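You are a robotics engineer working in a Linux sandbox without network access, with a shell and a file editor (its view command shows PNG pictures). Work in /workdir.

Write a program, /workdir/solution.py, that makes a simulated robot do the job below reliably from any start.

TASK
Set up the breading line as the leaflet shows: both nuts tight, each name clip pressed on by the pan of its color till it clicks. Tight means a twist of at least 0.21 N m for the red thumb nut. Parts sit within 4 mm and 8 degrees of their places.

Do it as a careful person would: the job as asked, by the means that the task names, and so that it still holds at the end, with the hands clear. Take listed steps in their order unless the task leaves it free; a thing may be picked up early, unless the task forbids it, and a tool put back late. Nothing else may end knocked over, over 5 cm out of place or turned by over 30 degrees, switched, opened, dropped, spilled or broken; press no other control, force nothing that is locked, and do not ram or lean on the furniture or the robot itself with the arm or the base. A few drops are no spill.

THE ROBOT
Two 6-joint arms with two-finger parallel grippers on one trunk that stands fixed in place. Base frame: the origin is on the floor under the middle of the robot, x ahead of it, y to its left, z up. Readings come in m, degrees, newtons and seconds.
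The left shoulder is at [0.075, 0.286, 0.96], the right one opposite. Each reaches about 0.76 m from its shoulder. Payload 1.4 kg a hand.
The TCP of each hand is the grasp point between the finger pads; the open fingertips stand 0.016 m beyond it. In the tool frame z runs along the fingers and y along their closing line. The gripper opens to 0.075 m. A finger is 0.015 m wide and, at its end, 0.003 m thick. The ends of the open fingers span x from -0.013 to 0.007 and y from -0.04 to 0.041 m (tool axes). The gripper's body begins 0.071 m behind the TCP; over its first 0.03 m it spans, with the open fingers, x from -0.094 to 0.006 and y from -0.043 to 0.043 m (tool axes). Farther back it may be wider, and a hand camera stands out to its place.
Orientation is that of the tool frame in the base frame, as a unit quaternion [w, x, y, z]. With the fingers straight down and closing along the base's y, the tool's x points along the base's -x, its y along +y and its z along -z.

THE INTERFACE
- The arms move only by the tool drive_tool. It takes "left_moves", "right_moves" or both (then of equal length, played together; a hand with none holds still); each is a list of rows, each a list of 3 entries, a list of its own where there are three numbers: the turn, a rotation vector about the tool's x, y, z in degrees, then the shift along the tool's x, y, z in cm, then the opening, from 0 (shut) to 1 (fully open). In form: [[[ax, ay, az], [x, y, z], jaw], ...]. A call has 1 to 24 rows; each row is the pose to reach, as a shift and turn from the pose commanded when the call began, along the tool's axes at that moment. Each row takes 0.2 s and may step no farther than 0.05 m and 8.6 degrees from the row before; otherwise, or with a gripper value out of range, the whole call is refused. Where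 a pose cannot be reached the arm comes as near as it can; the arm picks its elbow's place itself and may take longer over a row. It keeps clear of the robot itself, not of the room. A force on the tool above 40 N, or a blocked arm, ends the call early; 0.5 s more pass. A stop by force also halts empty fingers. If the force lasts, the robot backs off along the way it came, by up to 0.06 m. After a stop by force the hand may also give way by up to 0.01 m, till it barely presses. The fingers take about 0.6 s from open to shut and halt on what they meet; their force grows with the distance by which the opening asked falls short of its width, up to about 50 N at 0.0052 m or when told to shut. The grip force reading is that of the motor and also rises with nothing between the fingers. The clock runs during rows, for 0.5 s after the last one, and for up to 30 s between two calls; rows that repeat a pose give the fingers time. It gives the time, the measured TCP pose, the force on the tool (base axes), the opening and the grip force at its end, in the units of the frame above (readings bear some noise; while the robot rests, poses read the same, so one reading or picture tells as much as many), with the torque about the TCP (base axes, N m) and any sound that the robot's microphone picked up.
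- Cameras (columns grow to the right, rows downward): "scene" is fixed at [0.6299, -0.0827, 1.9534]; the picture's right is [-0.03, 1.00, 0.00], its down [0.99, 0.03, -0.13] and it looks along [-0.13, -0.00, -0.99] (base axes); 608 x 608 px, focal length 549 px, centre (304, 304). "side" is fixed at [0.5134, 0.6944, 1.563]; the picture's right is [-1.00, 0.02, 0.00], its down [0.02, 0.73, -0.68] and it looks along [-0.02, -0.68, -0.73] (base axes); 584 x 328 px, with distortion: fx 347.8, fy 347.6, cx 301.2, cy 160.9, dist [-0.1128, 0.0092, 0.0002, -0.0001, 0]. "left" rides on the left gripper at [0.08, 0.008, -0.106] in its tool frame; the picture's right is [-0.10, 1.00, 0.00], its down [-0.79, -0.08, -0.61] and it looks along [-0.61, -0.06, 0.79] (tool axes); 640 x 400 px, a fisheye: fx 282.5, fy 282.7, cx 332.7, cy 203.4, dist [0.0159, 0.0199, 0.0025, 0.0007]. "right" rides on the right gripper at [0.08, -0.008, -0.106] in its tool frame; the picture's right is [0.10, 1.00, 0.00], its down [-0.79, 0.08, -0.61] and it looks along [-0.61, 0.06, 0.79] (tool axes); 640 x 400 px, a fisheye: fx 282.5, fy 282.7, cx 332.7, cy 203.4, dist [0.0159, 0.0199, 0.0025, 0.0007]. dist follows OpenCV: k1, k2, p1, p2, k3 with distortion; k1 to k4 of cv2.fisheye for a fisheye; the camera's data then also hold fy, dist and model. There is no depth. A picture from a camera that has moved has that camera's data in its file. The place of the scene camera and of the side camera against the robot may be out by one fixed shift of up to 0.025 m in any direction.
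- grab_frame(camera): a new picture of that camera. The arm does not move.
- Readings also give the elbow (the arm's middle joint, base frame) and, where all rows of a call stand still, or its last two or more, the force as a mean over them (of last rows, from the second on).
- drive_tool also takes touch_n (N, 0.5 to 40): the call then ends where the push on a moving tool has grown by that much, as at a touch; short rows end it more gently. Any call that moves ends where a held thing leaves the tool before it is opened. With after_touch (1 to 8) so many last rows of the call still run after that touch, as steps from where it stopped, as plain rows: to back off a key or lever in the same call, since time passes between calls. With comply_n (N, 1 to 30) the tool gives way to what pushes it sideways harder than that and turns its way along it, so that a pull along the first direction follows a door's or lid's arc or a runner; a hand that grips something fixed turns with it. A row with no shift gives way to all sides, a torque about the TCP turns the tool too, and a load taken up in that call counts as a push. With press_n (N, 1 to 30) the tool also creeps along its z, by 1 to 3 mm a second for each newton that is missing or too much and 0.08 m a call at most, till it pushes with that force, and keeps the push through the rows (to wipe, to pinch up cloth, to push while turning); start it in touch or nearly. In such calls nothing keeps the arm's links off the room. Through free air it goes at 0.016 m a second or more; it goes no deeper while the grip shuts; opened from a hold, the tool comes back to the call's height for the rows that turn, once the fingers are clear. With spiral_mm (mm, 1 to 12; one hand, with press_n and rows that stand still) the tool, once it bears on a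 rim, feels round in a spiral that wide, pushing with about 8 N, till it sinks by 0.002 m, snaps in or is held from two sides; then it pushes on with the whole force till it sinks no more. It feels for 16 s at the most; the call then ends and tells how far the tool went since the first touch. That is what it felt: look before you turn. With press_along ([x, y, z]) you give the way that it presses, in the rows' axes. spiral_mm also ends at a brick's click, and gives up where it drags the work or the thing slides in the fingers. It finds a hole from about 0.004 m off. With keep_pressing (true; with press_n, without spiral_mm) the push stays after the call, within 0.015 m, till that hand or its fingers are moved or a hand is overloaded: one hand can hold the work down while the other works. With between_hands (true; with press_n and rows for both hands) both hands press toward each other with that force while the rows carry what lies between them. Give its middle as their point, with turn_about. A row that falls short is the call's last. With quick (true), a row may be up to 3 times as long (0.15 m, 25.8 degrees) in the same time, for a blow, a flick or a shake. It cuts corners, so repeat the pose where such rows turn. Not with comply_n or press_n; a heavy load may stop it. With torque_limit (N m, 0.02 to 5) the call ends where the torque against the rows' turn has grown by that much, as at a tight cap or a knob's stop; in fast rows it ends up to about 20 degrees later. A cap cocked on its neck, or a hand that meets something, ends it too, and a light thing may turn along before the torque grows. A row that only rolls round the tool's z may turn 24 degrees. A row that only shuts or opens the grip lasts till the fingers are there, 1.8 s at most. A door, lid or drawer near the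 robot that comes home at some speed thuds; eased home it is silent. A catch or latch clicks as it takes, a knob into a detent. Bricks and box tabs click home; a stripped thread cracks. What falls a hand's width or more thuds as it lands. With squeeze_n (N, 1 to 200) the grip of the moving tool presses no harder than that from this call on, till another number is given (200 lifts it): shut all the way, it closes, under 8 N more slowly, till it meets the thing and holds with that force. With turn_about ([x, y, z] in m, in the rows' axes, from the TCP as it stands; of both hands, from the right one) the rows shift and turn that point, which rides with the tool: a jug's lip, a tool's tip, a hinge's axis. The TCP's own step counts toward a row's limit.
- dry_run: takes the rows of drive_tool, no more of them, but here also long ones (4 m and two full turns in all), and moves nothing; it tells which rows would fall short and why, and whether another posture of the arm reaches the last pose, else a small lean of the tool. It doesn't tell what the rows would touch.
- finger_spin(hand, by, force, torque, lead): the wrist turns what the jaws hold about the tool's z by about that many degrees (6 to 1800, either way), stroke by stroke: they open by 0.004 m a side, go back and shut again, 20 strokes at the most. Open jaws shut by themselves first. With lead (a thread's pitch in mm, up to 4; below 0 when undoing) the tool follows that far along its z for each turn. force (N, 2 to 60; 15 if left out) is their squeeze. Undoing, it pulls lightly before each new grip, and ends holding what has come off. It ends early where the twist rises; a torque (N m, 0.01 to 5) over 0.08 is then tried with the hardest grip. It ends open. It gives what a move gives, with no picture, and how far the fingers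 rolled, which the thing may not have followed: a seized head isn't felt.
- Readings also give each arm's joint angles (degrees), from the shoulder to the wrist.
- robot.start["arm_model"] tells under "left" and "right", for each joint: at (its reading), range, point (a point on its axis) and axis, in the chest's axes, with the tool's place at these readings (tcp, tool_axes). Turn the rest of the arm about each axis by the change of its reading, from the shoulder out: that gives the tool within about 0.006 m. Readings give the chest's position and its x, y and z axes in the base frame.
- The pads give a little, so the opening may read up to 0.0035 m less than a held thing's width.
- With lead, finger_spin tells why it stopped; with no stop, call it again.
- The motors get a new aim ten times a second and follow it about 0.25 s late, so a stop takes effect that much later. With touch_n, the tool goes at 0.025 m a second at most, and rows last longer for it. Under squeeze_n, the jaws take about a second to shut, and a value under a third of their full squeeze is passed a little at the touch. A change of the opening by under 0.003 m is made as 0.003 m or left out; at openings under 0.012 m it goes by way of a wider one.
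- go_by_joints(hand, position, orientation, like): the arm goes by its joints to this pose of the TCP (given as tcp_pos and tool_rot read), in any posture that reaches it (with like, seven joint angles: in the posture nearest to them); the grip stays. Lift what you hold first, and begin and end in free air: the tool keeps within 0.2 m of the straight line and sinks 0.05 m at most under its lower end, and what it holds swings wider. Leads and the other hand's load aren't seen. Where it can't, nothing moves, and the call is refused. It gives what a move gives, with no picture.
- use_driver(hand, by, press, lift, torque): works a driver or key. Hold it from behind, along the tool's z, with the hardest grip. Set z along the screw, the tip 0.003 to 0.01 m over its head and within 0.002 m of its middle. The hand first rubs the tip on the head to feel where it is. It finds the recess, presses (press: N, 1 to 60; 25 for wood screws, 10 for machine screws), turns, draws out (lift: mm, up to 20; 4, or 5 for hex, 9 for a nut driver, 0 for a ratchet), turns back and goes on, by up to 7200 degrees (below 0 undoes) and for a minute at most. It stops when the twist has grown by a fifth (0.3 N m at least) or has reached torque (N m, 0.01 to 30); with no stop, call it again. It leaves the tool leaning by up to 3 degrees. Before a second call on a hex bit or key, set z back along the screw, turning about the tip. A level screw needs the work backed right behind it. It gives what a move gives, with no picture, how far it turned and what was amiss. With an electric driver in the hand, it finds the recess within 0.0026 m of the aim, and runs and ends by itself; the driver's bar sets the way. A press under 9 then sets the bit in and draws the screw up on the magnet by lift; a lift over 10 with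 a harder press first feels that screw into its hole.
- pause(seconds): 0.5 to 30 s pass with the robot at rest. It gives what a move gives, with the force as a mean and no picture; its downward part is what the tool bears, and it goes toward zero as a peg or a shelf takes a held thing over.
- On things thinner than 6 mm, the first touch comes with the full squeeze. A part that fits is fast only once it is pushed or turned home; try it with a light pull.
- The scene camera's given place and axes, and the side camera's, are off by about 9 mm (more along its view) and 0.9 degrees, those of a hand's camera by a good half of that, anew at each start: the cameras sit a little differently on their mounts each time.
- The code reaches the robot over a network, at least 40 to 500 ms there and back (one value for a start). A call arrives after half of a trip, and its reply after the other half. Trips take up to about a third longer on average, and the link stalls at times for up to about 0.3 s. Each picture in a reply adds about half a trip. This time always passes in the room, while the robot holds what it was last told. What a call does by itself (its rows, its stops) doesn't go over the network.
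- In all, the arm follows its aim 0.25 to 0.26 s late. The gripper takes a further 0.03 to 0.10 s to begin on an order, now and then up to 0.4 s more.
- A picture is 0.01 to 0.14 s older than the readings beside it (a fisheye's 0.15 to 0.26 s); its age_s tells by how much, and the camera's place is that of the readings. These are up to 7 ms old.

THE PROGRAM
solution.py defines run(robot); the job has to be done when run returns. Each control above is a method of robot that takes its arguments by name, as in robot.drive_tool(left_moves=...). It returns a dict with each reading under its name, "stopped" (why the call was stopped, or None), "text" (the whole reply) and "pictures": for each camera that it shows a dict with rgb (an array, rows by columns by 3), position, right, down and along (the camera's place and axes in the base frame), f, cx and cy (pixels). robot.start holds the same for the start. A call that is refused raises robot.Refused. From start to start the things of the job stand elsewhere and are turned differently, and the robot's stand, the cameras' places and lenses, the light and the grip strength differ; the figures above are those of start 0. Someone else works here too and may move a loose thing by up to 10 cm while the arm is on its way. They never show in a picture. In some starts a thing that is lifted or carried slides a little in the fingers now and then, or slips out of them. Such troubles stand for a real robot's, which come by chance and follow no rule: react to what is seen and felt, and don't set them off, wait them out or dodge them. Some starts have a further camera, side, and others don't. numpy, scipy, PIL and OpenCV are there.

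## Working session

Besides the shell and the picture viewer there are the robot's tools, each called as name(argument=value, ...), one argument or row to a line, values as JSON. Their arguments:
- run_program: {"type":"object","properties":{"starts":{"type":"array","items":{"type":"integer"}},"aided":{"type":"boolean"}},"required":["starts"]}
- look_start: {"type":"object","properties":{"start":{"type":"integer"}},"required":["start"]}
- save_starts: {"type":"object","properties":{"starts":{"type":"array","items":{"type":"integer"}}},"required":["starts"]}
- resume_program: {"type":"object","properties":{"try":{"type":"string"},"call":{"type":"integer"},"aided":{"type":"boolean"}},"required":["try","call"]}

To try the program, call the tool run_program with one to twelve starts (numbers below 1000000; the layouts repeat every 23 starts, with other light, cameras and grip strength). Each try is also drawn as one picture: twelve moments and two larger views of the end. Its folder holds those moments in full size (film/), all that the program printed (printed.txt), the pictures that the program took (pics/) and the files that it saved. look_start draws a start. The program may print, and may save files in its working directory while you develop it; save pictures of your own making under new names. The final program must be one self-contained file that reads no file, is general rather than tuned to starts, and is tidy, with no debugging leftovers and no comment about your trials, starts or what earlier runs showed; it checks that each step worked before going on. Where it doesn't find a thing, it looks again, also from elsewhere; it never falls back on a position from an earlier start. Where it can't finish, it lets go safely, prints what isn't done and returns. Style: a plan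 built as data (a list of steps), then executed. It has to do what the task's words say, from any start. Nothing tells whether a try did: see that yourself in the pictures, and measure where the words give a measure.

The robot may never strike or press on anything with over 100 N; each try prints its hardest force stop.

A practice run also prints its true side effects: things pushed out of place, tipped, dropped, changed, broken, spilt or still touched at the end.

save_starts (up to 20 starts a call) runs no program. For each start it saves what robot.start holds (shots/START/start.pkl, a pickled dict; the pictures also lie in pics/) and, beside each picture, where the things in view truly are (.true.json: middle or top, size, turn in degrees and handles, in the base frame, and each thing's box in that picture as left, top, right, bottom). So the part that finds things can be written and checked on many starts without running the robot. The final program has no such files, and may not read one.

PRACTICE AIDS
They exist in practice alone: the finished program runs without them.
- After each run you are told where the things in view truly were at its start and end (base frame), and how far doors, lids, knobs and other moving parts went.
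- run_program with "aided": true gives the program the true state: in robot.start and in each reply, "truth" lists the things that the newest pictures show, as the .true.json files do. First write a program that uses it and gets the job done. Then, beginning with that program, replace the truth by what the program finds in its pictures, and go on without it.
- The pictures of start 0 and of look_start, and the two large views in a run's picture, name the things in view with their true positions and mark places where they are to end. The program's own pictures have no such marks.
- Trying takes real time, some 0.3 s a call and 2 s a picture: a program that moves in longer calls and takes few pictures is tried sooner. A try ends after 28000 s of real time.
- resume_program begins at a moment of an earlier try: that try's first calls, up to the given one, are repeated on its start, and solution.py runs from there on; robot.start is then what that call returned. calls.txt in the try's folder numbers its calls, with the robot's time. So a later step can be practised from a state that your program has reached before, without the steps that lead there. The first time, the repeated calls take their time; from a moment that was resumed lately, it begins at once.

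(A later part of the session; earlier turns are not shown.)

run_program(
  starts=[1012,1013,1014,1015,1016,1017,1018,1019,1020,1021,1022,1023],
)

```text
start 1012: the program ran to its end; ended at 3054 s after 1229 calls; force stops 0; side effects: none; picture: runs/057_start1012/film.png
truly, at the start (base frame, m): breading frame middle [0.622, -0.059, 0.778], turned -85.0 degrees; white breading pan middle [0.551, 0.264, 0.765], turned -4.0 degrees; yellow breading pan middle [0.782, 0.282, 0.765], turned -137.0 degrees; orange breading pan middle [0.418, 0.253, 0.765], turned -3.0 degrees; sifting grid middle [0.714, -0.337, 0.761], turned -74.0 degrees; draining grid middle [0.561, -0.352, 0.761], turned -6.0 degrees; drip bridge middle [0.476, -0.377, 0.755], turned -169.0 degrees; drip bridge middle [0.413, -0.369, 0.755], turned 0.0 degrees; fork cup middle [0.513, -0.584, 0.782], turned -74.0 degrees; splash guard middle [0.443, -0.05, 0.777], turned -90.0 degrees; starch name clip middle [0.38, -0.099, 0.747], turned 79.0 degrees; egg name clip middle [0.383, 0.05, 0.747], turned -111.0 degrees; crumbs name clip middle [0.382, -0.211, 0.747], turned -8.0 degrees; red thumb nut middle [0.399, 0.135, 0.748], turned 85.0 degrees; red thumb nut middle [0.356, -0.321, 0.748], turned 155.0 degrees
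truly, at the end (base frame, m): breading frame middle [0.445, -0.027, 0.778], turned -88.0 degrees; white breading pan middle [0.44, 0.105, 0.776], turned -88.0 degrees; yellow breading pan middle [0.443, 0.001, 0.776], turned 92.0 degrees; orange breading pan middle [0.446, -0.105, 0.776], turned 92.0 degrees; sifting grid middle [0.441, 0.105, 0.776], turned -89.0 degrees; draining grid middle [0.445, 0.0, 0.776], turned -89.0 degrees; drip bridge middle [0.444, -0.053, 0.805], turned -88.0 degrees; drip bridge middle [0.44, 0.054, 0.805], turned 92.0 degrees; fork cup middle [0.477, -0.186, 0.788], turned -43.0 degrees; splash guard middle [0.542, 0.004, 0.835], turned -89.0 degrees; starch name clip middle [0.342, 0.103, 0.805], turned 92.0 degrees; egg name clip middle [0.345, -0.002, 0.805], turned -89.0 degrees; crumbs name clip middle [0.348, -0.107, 0.805], turned 92.0 degrees; red thumb nut middle [0.544, -0.107, 0.812], turned 40.0 degrees; red thumb nut middle [0.538, 0.113, 0.812], turned 107.0 degrees
The nut 1 stood a twist of 1.04 N m.
The nut 2 stood a twist of 0.75 N m.
The breading line is set up.

start 1013: the program ran to its end; ended at 1856 s after 470 calls; force stops 0; side effects: none; picture: runs/057_start1013/film.png
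truly, at the start (base frame, m): breading frame middle [0.603, -0.205, 0.778], turned -91.0 degrees; white breading pan middle [0.579, 0.123, 0.765], turned 6.0 degrees; yellow breading pan middle [0.766, 0.255, 0.765], turned 29.0 degrees; orange breading pan middle [0.432, 0.171, 0.765], turned -1.0 degrees; sifting grid middle [0.804, -0.425, 0.761], turned -23.0 degrees; draining grid middle [0.595, -0.55, 0.761], turned 169.0 degrees; drip bridge middle [0.435, -0.434, 0.755], turned 86.0 degrees; drip bridge middle [0.42, -0.58, 0.755], turned 13.0 degrees; fork cup middle [0.495, -0.629, 0.782], turned -169.0 degrees; splash guard middle [0.443, -0.149, 0.777], turned -92.0 degrees; starch name clip middle [0.366, -0.165, 0.747], turned -83.0 degrees; egg name clip middle [0.369, -0.072, 0.747], turned 103.0 degrees; crumbs name clip middle [0.366, -0.276, 0.747], turned 25.0 degrees; red thumb nut middle [0.473, 0.034, 0.748], turned 137.0 degrees; red thumb nut middle [0.437, -0.346, 0.748], turned 158.0 degrees
truly, at the end (base frame, m): 
Trouble in 'set the thumb nuts on the studs': the left arm was stopped: out of reach
the left arm was stopped: stopped in row 24 (left hand): the arm was blocked; the commanded pose is now the measured one
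Trouble in 'set the thumb nuts on the studs': the nut 1 is nowhere to be seen
Trouble in 'set the thumb nuts on the studs': the nut 1 is nowhere to be seen
Trouble in 'set the thumb nuts on the studs': the nut 1 is nowhere to be seen
Trouble in 'set the thumb nuts on the studs': the nut 1 is nowhere to be seen
Trouble in 'set the thumb nuts on the studs': the nut 1 is nowhere to be seen
Trouble in 'set the thumb nuts on the studs': the nut 1 is nowhere to be seen
Trouble in 'set the thumb nuts on the studs': the nut 1 is nowhere to be seen
Trouble in 'set the thumb nuts on the studs': the nut 1 is nowhere to be seen
Trouble in 'set the thumb nuts on the studs': the nut 1 is nowhere to be seen
Trouble in 'set the thumb nuts on the studs': the nut 1 is nowhere to be seen
Trouble in 'set the thumb nuts on the studs': the nut 1 is nowhere to be seen
Not done: set the thumb nuts on the studs; tighten the thumb nuts; hang the pans in the frame; lay the grids in their pans; set the drip bridges over the joints; press the name clips on; stand the fork cup in its hole; check the whole line

start 1014: the program ran to its end; ended at 1122 s after 229 calls; force stops 0; side effects: none; picture: runs/057_start1014/film.png
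truly, at the start (base frame, m): breading frame middle [0.667, 0.012, 0.778], turned -87.0 degrees; white breading pan middle [0.594, 0.389, 0.765], turned 1.0 degrees; yellow breading pan middle [0.789, 0.372, 0.765], turned -112.0 degrees; orange breading pan middle [0.46, 0.376, 0.765], turned -177.0 degrees; sifting grid middle [0.689, -0.257, 0.761], turned 94.0 degrees; draining grid middle [0.546, -0.282, 0.761], turned 21.0 degrees; drip bridge middle [0.474, -0.441, 0.755], turned -163.0 degrees; drip bridge middle [0.46, -0.25, 0.755], turned -1.0 degrees; fork cup middle [0.77, -0.384, 0.782], turned -160.0 degrees; splash guard middle [0.494, 0.053, 0.777], turned 92.0 degrees; starch name clip middle [0.424, 0.104, 0.747], turned -44.0 degrees; egg name clip middle [0.423, 0.171, 0.747], turned -71.0 degrees; crumbs name clip middle [0.42, 0.017, 0.747], turned -54.0 degrees; red thumb nut middle [0.547, 0.254, 0.748], turned -79.0 degrees; red thumb nut middle [0.502, -0.154, 0.748], turned -153.0 degrees
truly, at the end (base frame, m): breading frame middle [0.667, 0.012, 0.778], turned -87.0 degrees; white breading pan middle [0.594, 0.389, 0.765], turned 1.0 degrees; yellow breading pan middle [0.789, 0.372, 0.765], turned -112.0 degrees; orange breading pan middle [0.46, 0.376, 0.765], turned -177.0 degrees; sifting grid middle [0.689, -0.257, 0.761], turned 94.0 degrees; draining grid middle [0.546, -0.282, 0.761], turned 21.0 degrees; drip bridge middle [0.474, -0.441, 0.755], turned -163.0 degrees; drip bridge middle [0.46, -0.25, 0.755], turned -1.0 degrees; fork cup middle [0.77, -0.384, 0.782], turned -160.0 degrees; splash guard middle [0.442, 0.022, 0.761], turned 94.0 degrees; starch name clip middle [0.423, 0.104, 0.747], turned -45.0 degrees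; egg name clip middle [0.423, 0.171, 0.747], turned -71.0 degrees; crumbs name clip middle [0.42, 0.017, 0.747], turned -54.0 degrees; red thumb nut middle [0.547, 0.254, 0.748], turned -79.0 degrees; red thumb nut middle [0.415, -0.12, 0.748], turned -138.0 degrees
Trouble in 'bring the frame within reach': the right arm was stopped: stopped in row 8 (right hand): the held thing left the tool; the commanded pose is now the measured one
Trouble in 'bring the frame within reach': the guard lies where it cannot be taken
Trouble in 'bring the frame within reach': the guard lies where it cannot be taken
Trouble in 'bring the frame within reach': the guard lies where it cannot be taken
Trouble in 'bring the frame within reach': the guard lies where it cannot be taken
Trouble in 'bring the frame within reach': the guard lies where it cannot be taken
Trouble in 'bring the frame within reach': the guard lies where it cannot be taken
Trouble in 'bring the frame within reach': the guard lies where it cannot be taken
Trouble in 'bring the frame within reach': the guard lies where it cannot be taken
Trouble in 'bring the frame within reach': the guard lies where it cannot be taken
Trouble in 'bring the frame within reach': the guard is nowhere to be seen
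Trouble in 'bring the frame within reach': the guard lies where it cannot be taken
Not done: bring the frame within reach; set the splash guard on its studs; set the thumb nuts on the studs; tighten the thumb nuts; hang the pans in the frame; lay the grids in their pans; set the drip bridges over the joints; press the name clips on; stand the fork cup in its hole; check the whole line

start 1015: the program ran to its end; ended at 3298 s after 1271 calls; force stops 0; side effects: none; picture: runs/057_start1015/film.png
truly, at the start (base frame, m): breading frame middle [0.647, -0.106, 0.778], turned -93.0 degrees; white breading pan middle [0.563, 0.227, 0.765], turned -18.0 degrees; yellow breading pan middle [0.753, 0.216, 0.765], turned 104.0 degrees; orange breading pan middle [0.409, 0.272, 0.765], turned -1.0 degrees; sifting grid middle [0.743, -0.432, 0.761], turned -162.0 degrees; draining grid middle [0.621, -0.398, 0.761], turned -9.0 degrees; drip bridge middle [0.48, -0.468, 0.755], turned 160.0 degrees; drip bridge middle [0.38, -0.435, 0.755], turned -2.0 degrees; fork cup middle [0.486, -0.61, 0.782], turned -152.0 degrees; splash guard middle [0.452, -0.066, 0.777], turned -90.0 degrees; starch name clip middle [0.38, -0.104, 0.747], turned -87.0 degrees; egg name clip middle [0.381, 0.059, 0.747], turned -63.0 degrees; crumbs name clip middle [0.368, -0.191, 0.747], turned 106.0 degrees; red thumb nut middle [0.439, 0.14, 0.748], turned 2.0 degrees; red thumb nut middle [0.442, -0.279, 0.748], turned 83.0 degrees
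truly, at the end (base frame, m): breading frame middle [0.451, -0.121, 0.778], turned -87.0 degrees; white breading pan middle [0.441, 0.012, 0.776], turned -87.0 degrees; yellow breading pan middle [0.447, -0.094, 0.776], turned 93.0 degrees; orange breading pan middle [0.454, -0.198, 0.776], turned -86.0 degrees; sifting grid middle [0.442, 0.012, 0.776], turned -86.0 degrees; draining grid middle [0.448, -0.093, 0.776], turned 92.0 degrees; drip bridge middle [0.451, -0.146, 0.805], turned -86.0 degrees; drip bridge middle [0.444, -0.041, 0.805], turned 93.0 degrees; fork cup middle [0.487, -0.278, 0.788], turned -164.0 degrees; splash guard middle [0.547, -0.089, 0.835], turned -87.0 degrees; starch name clip middle [0.344, 0.005, 0.805], turned -87.0 degrees; egg name clip middle [0.35, -0.1, 0.805], turned -87.0 degrees; crumbs name clip middle [0.356, -0.204, 0.805], turned 94.0 degrees; red thumb nut middle [0.539, 0.022, 0.812], turned -115.0 degrees; red thumb nut middle [0.552, -0.198, 0.812], turned 172.0 degrees
The nut 1 stood a twist of 0.45 N m.
The nut 2 stood a twist of 0.36 N m.
The breading line is set up.

start 1016: the program ran to its end; ended at 3055 s after 1176 calls; force stops 0; side effects: none; picture: runs/057_start1016/film.png
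truly, at the start (base frame, m): breading frame middle [0.593, 0.051, 0.778], turned -90.0 degrees; white breading pan middle [0.581, 0.39, 0.765], turned -150.0 degrees; yellow breading pan middle [0.788, 0.357, 0.765], turned 176.0 degrees; orange breading pan middle [0.4, 0.382, 0.765], turned 0.0 degrees; sifting grid middle [0.721, -0.211, 0.761], turned 87.0 degrees; draining grid middle [0.561, -0.261, 0.761], turned 14.0 degrees; drip bridge middle [0.726, -0.36, 0.755], turned -126.0 degrees; drip bridge middle [0.547, -0.422, 0.755], turned 16.0 degrees; fork cup middle [0.439, -0.318, 0.782], turned 68.0 degrees; splash guard middle [0.444, 0.05, 0.777], turned -90.0 degrees; starch name clip middle [0.386, 0.104, 0.747], turned 130.0 degrees; egg name clip middle [0.382, 0.178, 0.747], turned 119.0 degrees; crumbs name clip middle [0.374, -0.053, 0.747], turned -128.0 degrees; red thumb nut middle [0.402, 0.256, 0.748], turned -129.0 degrees; red thumb nut middle [0.472, -0.257, 0.748], turned -95.0 degrees
truly, at the end (base frame, m): breading frame middle [0.453, 0.056, 0.778], turned -88.0 degrees; white breading pan middle [0.447, 0.187, 0.776], turned -88.0 degrees; yellow breading pan middle [0.451, 0.084, 0.776], turned 92.0 degrees; orange breading pan middle [0.453, -0.022, 0.776], turned -88.0 degrees; sifting grid middle [0.448, 0.19, 0.776], turned 92.0 degrees; draining grid middle [0.451, 0.084, 0.776], turned 92.0 degrees; drip bridge middle [0.448, 0.134, 0.805], turned -89.0 degrees; drip bridge middle [0.451, 0.032, 0.805], turned 92.0 degrees; fork cup middle [0.486, -0.103, 0.788], turned 87.0 degrees; splash guard middle [0.55, 0.087, 0.835], turned -88.0 degrees; starch name clip middle [0.349, 0.185, 0.805], turned -88.0 degrees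; egg name clip middle [0.352, 0.08, 0.805], turned 92.0 degrees; crumbs name clip middle [0.355, -0.025, 0.805], turned -88.0 degrees; red thumb nut middle [0.545, 0.196, 0.812], turned -148.0 degrees; red thumb nut middle [0.551, -0.024, 0.812], turned -35.0 degrees
The nut 1 stood a twist of 0.84 N m.
The nut 2 stood a twist of 0.44 N m.
Trouble in 'lay the grids in their pans': the sifting grid cannot be put down the way it is held
The breading line is set up.

start 1017: the program ran to its end; ended at 3206 s after 1281 calls; force stops 0; side effects: none; picture: runs/057_start1017/film.png
truly, at the start (base frame, m): breading frame middle [0.65, 0.058, 0.778], turned -94.0 degrees; white breading pan middle [0.548, 0.406, 0.765], turned 0.0 degrees; yellow breading pan middle [0.703, 0.329, 0.765], turned 86.0 degrees; orange breading pan middle [0.411, 0.368, 0.765], turned -6.0 degrees; sifting grid middle [0.771, -0.226, 0.761], turned 125.0 degrees; draining grid middle [0.578, -0.224, 0.761], turned 0.0 degrees; drip bridge middle [0.497, -0.28, 0.755], turned -178.0 degrees; drip bridge middle [0.406, -0.285, 0.755], turned -15.0 degrees; fork cup middle [0.664, -0.354, 0.782], turned 136.0 degrees; splash guard middle [0.476, 0.05, 0.777], turned -93.0 degrees; starch name clip middle [0.371, 0.07, 0.747], turned -88.0 degrees; egg name clip middle [0.395, 0.17, 0.747], turned -10.0 degrees; crumbs name clip middle [0.393, -0.045, 0.747], turned -29.0 degrees; red thumb nut middle [0.416, 0.25, 0.748], turned 119.0 degrees; red thumb nut middle [0.382, -0.13, 0.748], turned -95.0 degrees
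truly, at the end (base frame, m): breading frame middle [0.459, 0.029, 0.778], turned -87.0 degrees; white breading pan middle [0.451, 0.162, 0.776], turned -87.0 degrees; yellow breading pan middle [0.456, 0.057, 0.776], turned 93.0 degrees; orange breading pan middle [0.462, -0.049, 0.776], turned -87.0 degrees; sifting grid middle [0.454, 0.162, 0.776], turned 93.0 degrees; draining grid middle [0.458, 0.058, 0.776], turned 93.0 degrees; drip bridge middle [0.458, 0.005, 0.805], turned 93.0 degrees; drip bridge middle [0.453, 0.108, 0.805], turned -87.0 degrees; fork cup middle [0.497, -0.129, 0.788], turned 124.0 degrees; splash guard middle [0.556, 0.062, 0.835], turned -86.0 degrees; starch name clip middle [0.353, 0.156, 0.805], turned -87.0 degrees; egg name clip middle [0.359, 0.051, 0.805], turned 93.0 degrees; crumbs name clip middle [0.364, -0.054, 0.805], turned 93.0 degrees; red thumb nut middle [0.549, 0.172, 0.812], turned 104.0 degrees; red thumb nut middle [0.56, -0.048, 0.812], turned -168.0 degrees
The nut 1 stood a twist of 0.90 N m.
The nut 2 stood a twist of 0.48 N m.
The breading line is set up.

start 1018: the program ran to its end; ended at 3394 s after 1441 calls; force stops 0; side effects: none; picture: runs/057_start1018/film.png
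truly, at the start (base frame, m): breading frame middle [0.656, -0.071, 0.778], turned 86.0 degrees; white breading pan middle [0.549, 0.245, 0.765], turned 0.0 degrees; yellow breading pan middle [0.794, 0.253, 0.765], turned 144.0 degrees; orange breading pan middle [0.408, 0.185, 0.765], turned -6.0 degrees; sifting grid middle [0.735, -0.429, 0.761], turned 29.0 degrees; draining grid middle [0.707, -0.564, 0.761], turned -81.0 degrees; drip bridge middle [0.408, -0.399, 0.755], turned 8.0 degrees; drip bridge middle [0.449, -0.548, 0.755], turned -21.0 degrees; fork cup middle [0.561, -0.316, 0.782], turned -156.0 degrees; splash guard middle [0.466, -0.103, 0.777], turned -90.0 degrees; starch name clip middle [0.407, -0.095, 0.747], turned 68.0 degrees; egg name clip middle [0.379, -0.02, 0.747], turned -97.0 degrees; crumbs name clip middle [0.41, -0.168, 0.747], turned -102.0 degrees; red thumb nut middle [0.377, 0.051, 0.748], turned -23.0 degrees; red thumb nut middle [0.392, -0.3, 0.748], turned -119.0 degrees
truly, at the end (base frame, m): breading frame middle [0.447, -0.162, 0.778], turned 89.0 degrees; white breading pan middle [0.446, -0.294, 0.776], turned 89.0 degrees; yellow breading pan middle [0.448, -0.189, 0.776], turned -91.0 degrees; orange breading pan middle [0.449, -0.084, 0.776], turned 89.0 degrees; sifting grid middle [0.446, -0.295, 0.776], turned 89.0 degrees; draining grid middle [0.449, -0.19, 0.776], turned -91.0 degrees; drip bridge middle [0.447, -0.242, 0.805], turned 89.0 degrees; drip bridge middle [0.448, -0.137, 0.805], turned 89.0 degrees; fork cup middle [0.42, -0.003, 0.788], turned 176.0 degrees; splash guard middle [0.348, -0.188, 0.835], turned 89.0 degrees; starch name clip middle [0.544, -0.296, 0.805], turned 89.0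 degrees; egg name clip middle [0.546, -0.191, 0.805], turned -91.0 degrees; crumbs name clip middle [0.548, -0.086, 0.805], turned -92.0 degrees; red thumb nut middle [0.352, -0.078, 0.812], turned -173.0 degrees; red thumb nut middle [0.348, -0.298, 0.812], turned 79.0 degrees
The nut 1 stood a twist of 0.63 N m.
The nut 2 stood a twist of 0.61 N m.
Trouble in 'hang the pans in the frame': something is in the way of the left hand
something is in the way of the left hand
The breading line is set up.

start 1019: the program ran to its end; ended at 3282 s after 1300 calls; force stops 0; side effects: none; picture: runs/057_start1019/film.png
truly, at the start (base frame, m): breading frame middle [0.606, -0.003, 0.778], turned -90.0 degrees; white breading pan middle [0.58, 0.37, 0.765], turned 25.0 degrees; yellow breading pan middle [0.789, 0.279, 0.765], turned 101.0 degrees; orange breading pan middle [0.418, 0.295, 0.765], turned -8.0 degrees; sifting grid middle [0.721, -0.324, 0.761], turned 143.0 degrees; draining grid middle [0.59, -0.322, 0.761], turned 3.0 degrees; drip bridge middle [0.549, -0.501, 0.755], turned 170.0 degrees; drip bridge middle [0.384, -0.323, 0.755], turned 155.0 degrees; fork cup middle [0.474, -0.325, 0.782], turned -48.0 degrees; splash guard middle [0.452, 0.012, 0.777], turned -91.0 degrees; starch name clip middle [0.383, -0.015, 0.747], turned -58.0 degrees; egg name clip middle [0.383, 0.057, 0.747], turned -152.0 degrees; crumbs name clip middle [0.387, -0.177, 0.747], turned -116.0 degrees; red thumb nut middle [0.393, 0.145, 0.748], turned 2.0 degrees; red thumb nut middle [0.454, -0.227, 0.748], turned 22.0 degrees
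truly, at the end (base frame, m): breading frame middle [0.448, 0.004, 0.778], turned -88.0 degrees; white breading pan middle [0.443, 0.137, 0.776], turned 91.0 degrees; yellow breading pan middle [0.445, 0.032, 0.776], turned 92.0 degrees; orange breading pan middle [0.449, -0.073, 0.776], turned -88.0 degrees; sifting grid middle [0.444, 0.136, 0.776], turned 92.0 degrees; draining grid middle [0.445, 0.031, 0.776], turned 91.0 degrees; drip bridge middle [0.445, 0.083, 0.805], turned -88.0 degrees; drip bridge middle [0.447, -0.021, 0.805], turned 93.0 degrees; fork cup middle [0.482, -0.155, 0.788], turned -76.0 degrees; splash guard middle [0.545, 0.034, 0.835], turned -88.0 degrees; starch name clip middle [0.345, 0.133, 0.805], turned -88.0 degrees; egg name clip middle [0.348, 0.028, 0.805], turned 91.0 degrees; crumbs name clip middle [0.352, -0.077, 0.805], turned -88.0 degrees; red thumb nut middle [0.54, 0.144, 0.812], turned -28.0 degrees; red thumb nut middle [0.548, -0.075, 0.812], turned 39.0 degrees
Trouble in 'set the thumb nuts on the studs': the nut 2 is not where it was expected
The nut 1 stood a twist of 0.32 N m.
The nut 2 stood a twist of 0.75 N m.
The breading line is set up.

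start 1020: the program ran to its end; ended at 4152 s after 1704 calls; force stops 0; side effects: none; picture: runs/057_start1020/film.png
truly, at the start (base frame, m): breading frame middle [0.657, -0.027, 0.778], turned -79.0 degrees; white breading pan middle [0.534, 0.299, 0.765], turned -2.0 degrees; yellow breading pan middle [0.698, 0.358, 0.765], turned 40.0 degrees; orange breading pan middle [0.401, 0.332, 0.765], turned -170.0 degrees; sifting grid middle [0.778, -0.411, 0.761], turned 77.0 degrees; draining grid middle [0.58, -0.356, 0.761], turned 11.0 degrees; drip bridge middle [0.424, -0.406, 0.755], turned 61.0 degrees; drip bridge middle [0.569, -0.488, 0.755], turned 88.0 degrees; fork cup middle [0.67, -0.302, 0.782], turned -174.0 degrees; splash guard middle [0.459, -0.028, 0.777], turned -93.0 degrees; starch name clip middle [0.383, -0.036, 0.747], turned 87.0 degrees; egg name clip middle [0.396, 0.045, 0.747], turned -88.0 degrees; crumbs name clip middle [0.36, -0.161, 0.747], turned -82.0 degrees; red thumb nut middle [0.424, 0.174, 0.748], turned -88.0 degrees; red thumb nut middle [0.438, -0.262, 0.748], turned 103.0 degrees
truly, at the end (base frame, m): breading frame middle [0.423, -0.082, 0.778], turned -91.0 degrees; white breading pan middle [0.423, 0.052, 0.776], turned -91.0 degrees; yellow breading pan middle [0.422, -0.054, 0.776], turned 89.0 degrees; orange breading pan middle [0.421, -0.158, 0.776], turned 89.0 degrees; sifting grid middle [0.425, 0.051, 0.776], turned 90.0 degrees; draining grid middle [0.423, -0.055, 0.776], turned 89.0 degrees; drip bridge middle [0.423, -0.106, 0.805], turned 90.0 degrees; drip bridge middle [0.424, -0.001, 0.805], turned 90.0 degrees; fork cup middle [0.45, -0.241, 0.788],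 turned 141.0 degrees; splash guard middle [0.522, -0.056, 0.835], turned -91.0 degrees; starch name clip middle [0.326, 0.052, 0.805], turned 89.0 degrees; egg name clip middle [0.324, -0.053, 0.805], turned -91.0 degrees; crumbs name clip middle [0.323, -0.158, 0.805], turned -90.0 degrees; red thumb nut middle [0.522, 0.055, 0.812], turned -139.0 degrees; red thumb nut middle [0.519, -0.165, 0.812], turned 67.0 degrees
Trouble in 'set the splash guard on its studs': the guard does not go onto its seat
The nut 1 stood a twist of 0.47 N m.
The nut 2 stood a twist of 0.46 N m.
The breading line is set up.

start 1021: the program ran to its end; ended at 1929 s after 443 calls; force stops 0; side effects: bl guard on the floor; picture: runs/057_start1021/film.png
truly, at the start (base frame, m): breading frame middle [0.696, 0.017, 0.778], turned -92.0 degrees; white breading pan middle [0.614, 0.354, 0.765], turned -9.0 degrees; yellow breading pan middle [0.795, 0.377, 0.765], turned 171.0 degrees; orange breading pan middle [0.47, 0.414, 0.765], turned 0.0 degrees; sifting grid middle [0.685, -0.269, 0.761], turned -3.0 degrees; draining grid middle [0.606, -0.436, 0.761], turned -118.0 degrees; drip bridge middle [0.553, -0.258, 0.755], turned -94.0 degrees; drip bridge middle [0.448, -0.276, 0.755], turned 11.0 degrees; fork cup middle [0.473, -0.482, 0.782], turned 114.0 degrees; splash guard middle [0.501, 0.046, 0.777], turned -90.0 degrees; starch name clip middle [0.437, 0.031, 0.747], turned 160.0 degrees; egg name clip middle [0.416, 0.087, 0.747], turned -22.0 degrees; crumbs name clip middle [0.434, -0.033, 0.747], turned 69.0 degrees; red thumb nut middle [0.489, 0.239, 0.748], turned -27.0 degrees; red thumb nut middle [0.47, -0.135, 0.748], turned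 7.0 degrees
truly, at the end (base frame, m): breading frame middle [0.491, 0.067, 0.778], turned -91.0 degrees; white breading pan middle [0.614, 0.354, 0.765], turned -9.0 degrees; yellow breading pan middle [0.795, 0.377, 0.765], turned 171.0 degrees; orange breading pan middle [0.47, 0.414, 0.765], turned 0.0 degrees; sifting grid middle [0.685, -0.269, 0.761], turned -3.0 degrees; draining grid middle [0.606, -0.436, 0.761], turned -118.0 degrees; drip bridge middle [0.553, -0.258, 0.755], turned -94.0 degrees; drip bridge middle [0.448, -0.276, 0.755], turned 11.0 degrees; fork cup middle [0.473, -0.482, 0.782], turned 114.0 degrees; splash guard middle [0.349, -0.343, 0.012], turned -153.0 degrees; starch name clip middle [0.588, 0.476, 0.747], turned -179.0 degrees; egg name clip middle [0.433, -0.402, 0.747], turned 1.0 degrees; crumbs name clip middle [0.523, -0.35, 0.747], turned 60.0 degrees; red thumb nut middle [0.484, 0.299, 0.748], turned -161.0 degrees; red thumb nut middle [0.411, 0.3, 0.748], turned 112.0 degrees
Trouble in 'set the splash guard on its studs': the guard is not where it was expected
Trouble in 'set the splash guard on its studs': the guard is nowhere to be seen
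Trouble in 'set the splash guard on its studs': the guard lies where it cannot be taken
Trouble in 'set the splash guard on its studs': the guard is nowhere to be seen
Trouble in 'set the splash guard on its studs': the guard is nowhere to be seen
Trouble in 'set the splash guard on its studs': the guard is nowhere to be seen
Trouble in 'set the splash guard on its studs': the guard is nowhere to be seen
Trouble in 'set the splash guard on its studs': the guard is nowhere to be seen
Trouble in 'set the splash guard on its studs': the guard is nowhere to be seen
Trouble in 'set the splash guard on its studs': the guard lies where it cannot be taken
Trouble in 'set the splash guard on its studs': the guard is nowhere to be seen
Trouble in 'set the splash guard on its studs': the guard is nowhere to be seen
Not done: set the splash guard on its studs; set the thumb nuts on the studs; tighten the thumb nuts; hang the pans in the frame; lay the grids in their pans; set the drip bridges over the joints; press the name clips on; stand the fork cup in its hole; check the whole line

start 1022: the program ran to its end; ended at 2957 s after 1249 calls; force stops 0; side effects: none; picture: runs/057_start1022/film.png
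truly, at the start (base frame, m): breading frame middle [0.646, -0.106, 0.778], turned 81.0 degrees; white breading pan middle [0.555, 0.244, 0.765], turned -11.0 degrees; yellow breading pan middle [0.758, 0.245, 0.765], turned 62.0 degrees; orange breading pan middle [0.411, 0.248, 0.765], turned 6.0 degrees; sifting grid middle [0.663, -0.406, 0.761], turned 120.0 degrees; draining grid middle [0.694, -0.583, 0.761], turned 79.0 degrees; drip bridge middle [0.507, -0.596, 0.755], turned 26.0 degrees; drip bridge middle [0.41, -0.403, 0.755], turned -30.0 degrees; fork cup middle [0.514, -0.388, 0.782], turned -125.0 degrees; splash guard middle [0.453, -0.116, 0.777], turned -87.0 degrees; starch name clip middle [0.374, -0.048, 0.747], turned -153.0 degrees; egg name clip middle [0.386, 0.032, 0.747], turned 30.0 degrees; crumbs name clip middle [0.382, -0.185, 0.747], turned -64.0 degrees; red thumb nut middle [0.423, 0.091, 0.748], turned -40.0 degrees; red thumb nut middle [0.392, -0.248, 0.748], turned 117.0 degrees
truly, at the end (base frame, m): breading frame middle [0.46, -0.14, 0.778], turned 92.0 degrees; white breading pan middle [0.464, -0.273, 0.776], turned -89.0 degrees; yellow breading pan middle [0.461, -0.167, 0.776], turned 91.0 degrees; orange breading pan middle [0.459, -0.063, 0.776], turned 91.0 degrees; sifting grid middle [0.466, -0.273, 0.776], turned -89.0 degrees; draining grid middle [0.463, -0.167, 0.776], turned -88.0 degrees; drip bridge middle [0.46, -0.114, 0.805], turned 92.0 degrees; drip bridge middle [0.463, -0.22, 0.805], turned -88.0 degrees; fork cup middle [0.427, 0.017, 0.788], turned -66.0 degrees; splash guard middle [0.362, -0.17, 0.835], turned 92.0 degrees; starch name clip middle [0.563, -0.27, 0.805], turned -88.0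 degrees; egg name clip middle [0.56, -0.165, 0.805], turned 92.0 degrees; crumbs name clip middle [0.557, -0.06, 0.805], turned 91.0 degrees; red thumb nut middle [0.361, -0.06, 0.812], turned 85.0 degrees; red thumb nut middle [0.367, -0.28, 0.812], turned 72.0 degrees
Trouble in 'bring the frame within reach': the starch clip is not where it was expected
The nut 1 stood a twist of 0.74 N m.
The nut 2 stood a twist of 0.56 N m.
The breading line is set up.

start 1023: the program ran to its end; ended at 3892 s after 1645 calls; force stops 0; side effects: none; picture: runs/057_start1023/film.png
truly, at the start (base frame, m): breading frame middle [0.692, 0.005, 0.778], turned -77.0 degrees; white breading pan middle [0.555, 0.338, 0.765], turned -1.0 degrees; yellow breading pan middle [0.732, 0.427, 0.765], turned -170.0 degrees; orange breading pan middle [0.42, 0.325, 0.765], turned 0.0 degrees; sifting grid middle [0.711, -0.438, 0.761], turned -83.0 degrees; draining grid middle [0.61, -0.29, 0.761], turned 12.0 degrees; drip bridge middle [0.743, -0.283, 0.755], turned -93.0 degrees; drip bridge middle [0.405, -0.266, 0.755], turned 6.0 degrees; fork cup middle [0.471, -0.445, 0.782], turned 134.0 degrees; splash guard middle [0.457, 0.016, 0.777], turned -88.0 degrees; starch name clip middle [0.369, -0.027, 0.747], turned -118.0 degrees; egg name clip middle [0.387, 0.162, 0.747], turned 142.0 degrees; crumbs name clip middle [0.387, -0.089, 0.747], turned 4.0 degrees; red thumb nut middle [0.471, 0.2, 0.748], turned -153.0 degrees; red thumb nut middle [0.415, -0.162, 0.748], turned 120.0 degrees
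truly, at the end (base frame, m): breading frame middle [0.453, 0.033, 0.778], turned -89.0 degrees; white breading pan middle [0.449, 0.164, 0.776], turned -89.0 degrees; yellow breading pan middle [0.45, 0.06, 0.776], turned -90.0 degrees; orange breading pan middle [0.451, -0.044, 0.776], turned -89.0 degrees; sifting grid middle [0.45, 0.164, 0.776], turned -89.0 degrees; draining grid middle [0.451, 0.061, 0.776], turned 90.0 degrees; drip bridge middle [0.45, 0.113, 0.805], turned -89.0 degrees; drip bridge middle [0.452, 0.008, 0.805], turned -89.0 degrees; fork cup middle [0.483, -0.128, 0.788], turned 91.0 degrees; splash guard middle [0.55, 0.062, 0.835], turned -89.0 degrees; starch name clip middle [0.352, 0.164, 0.805], turned -89.0 degrees; egg name clip middle [0.353, 0.059, 0.805], turned 90.0 degrees; crumbs name clip middle [0.354, -0.046, 0.805], turned 90.0 degrees; red thumb nut middle [0.548, 0.171, 0.812], turned 103.0 degrees; red thumb nut middle [0.55, -0.049, 0.812], turned -116.0 degrees
Trouble in 'bring the frame within reach': the frame is not where it was expected
Trouble in 'set the splash guard on its studs': the guard does not go onto its seat
The nut 1 stood a twist of 0.61 N m.
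The nut 2 stood a twist of 0.51 N m.
The breading line is set up.
```

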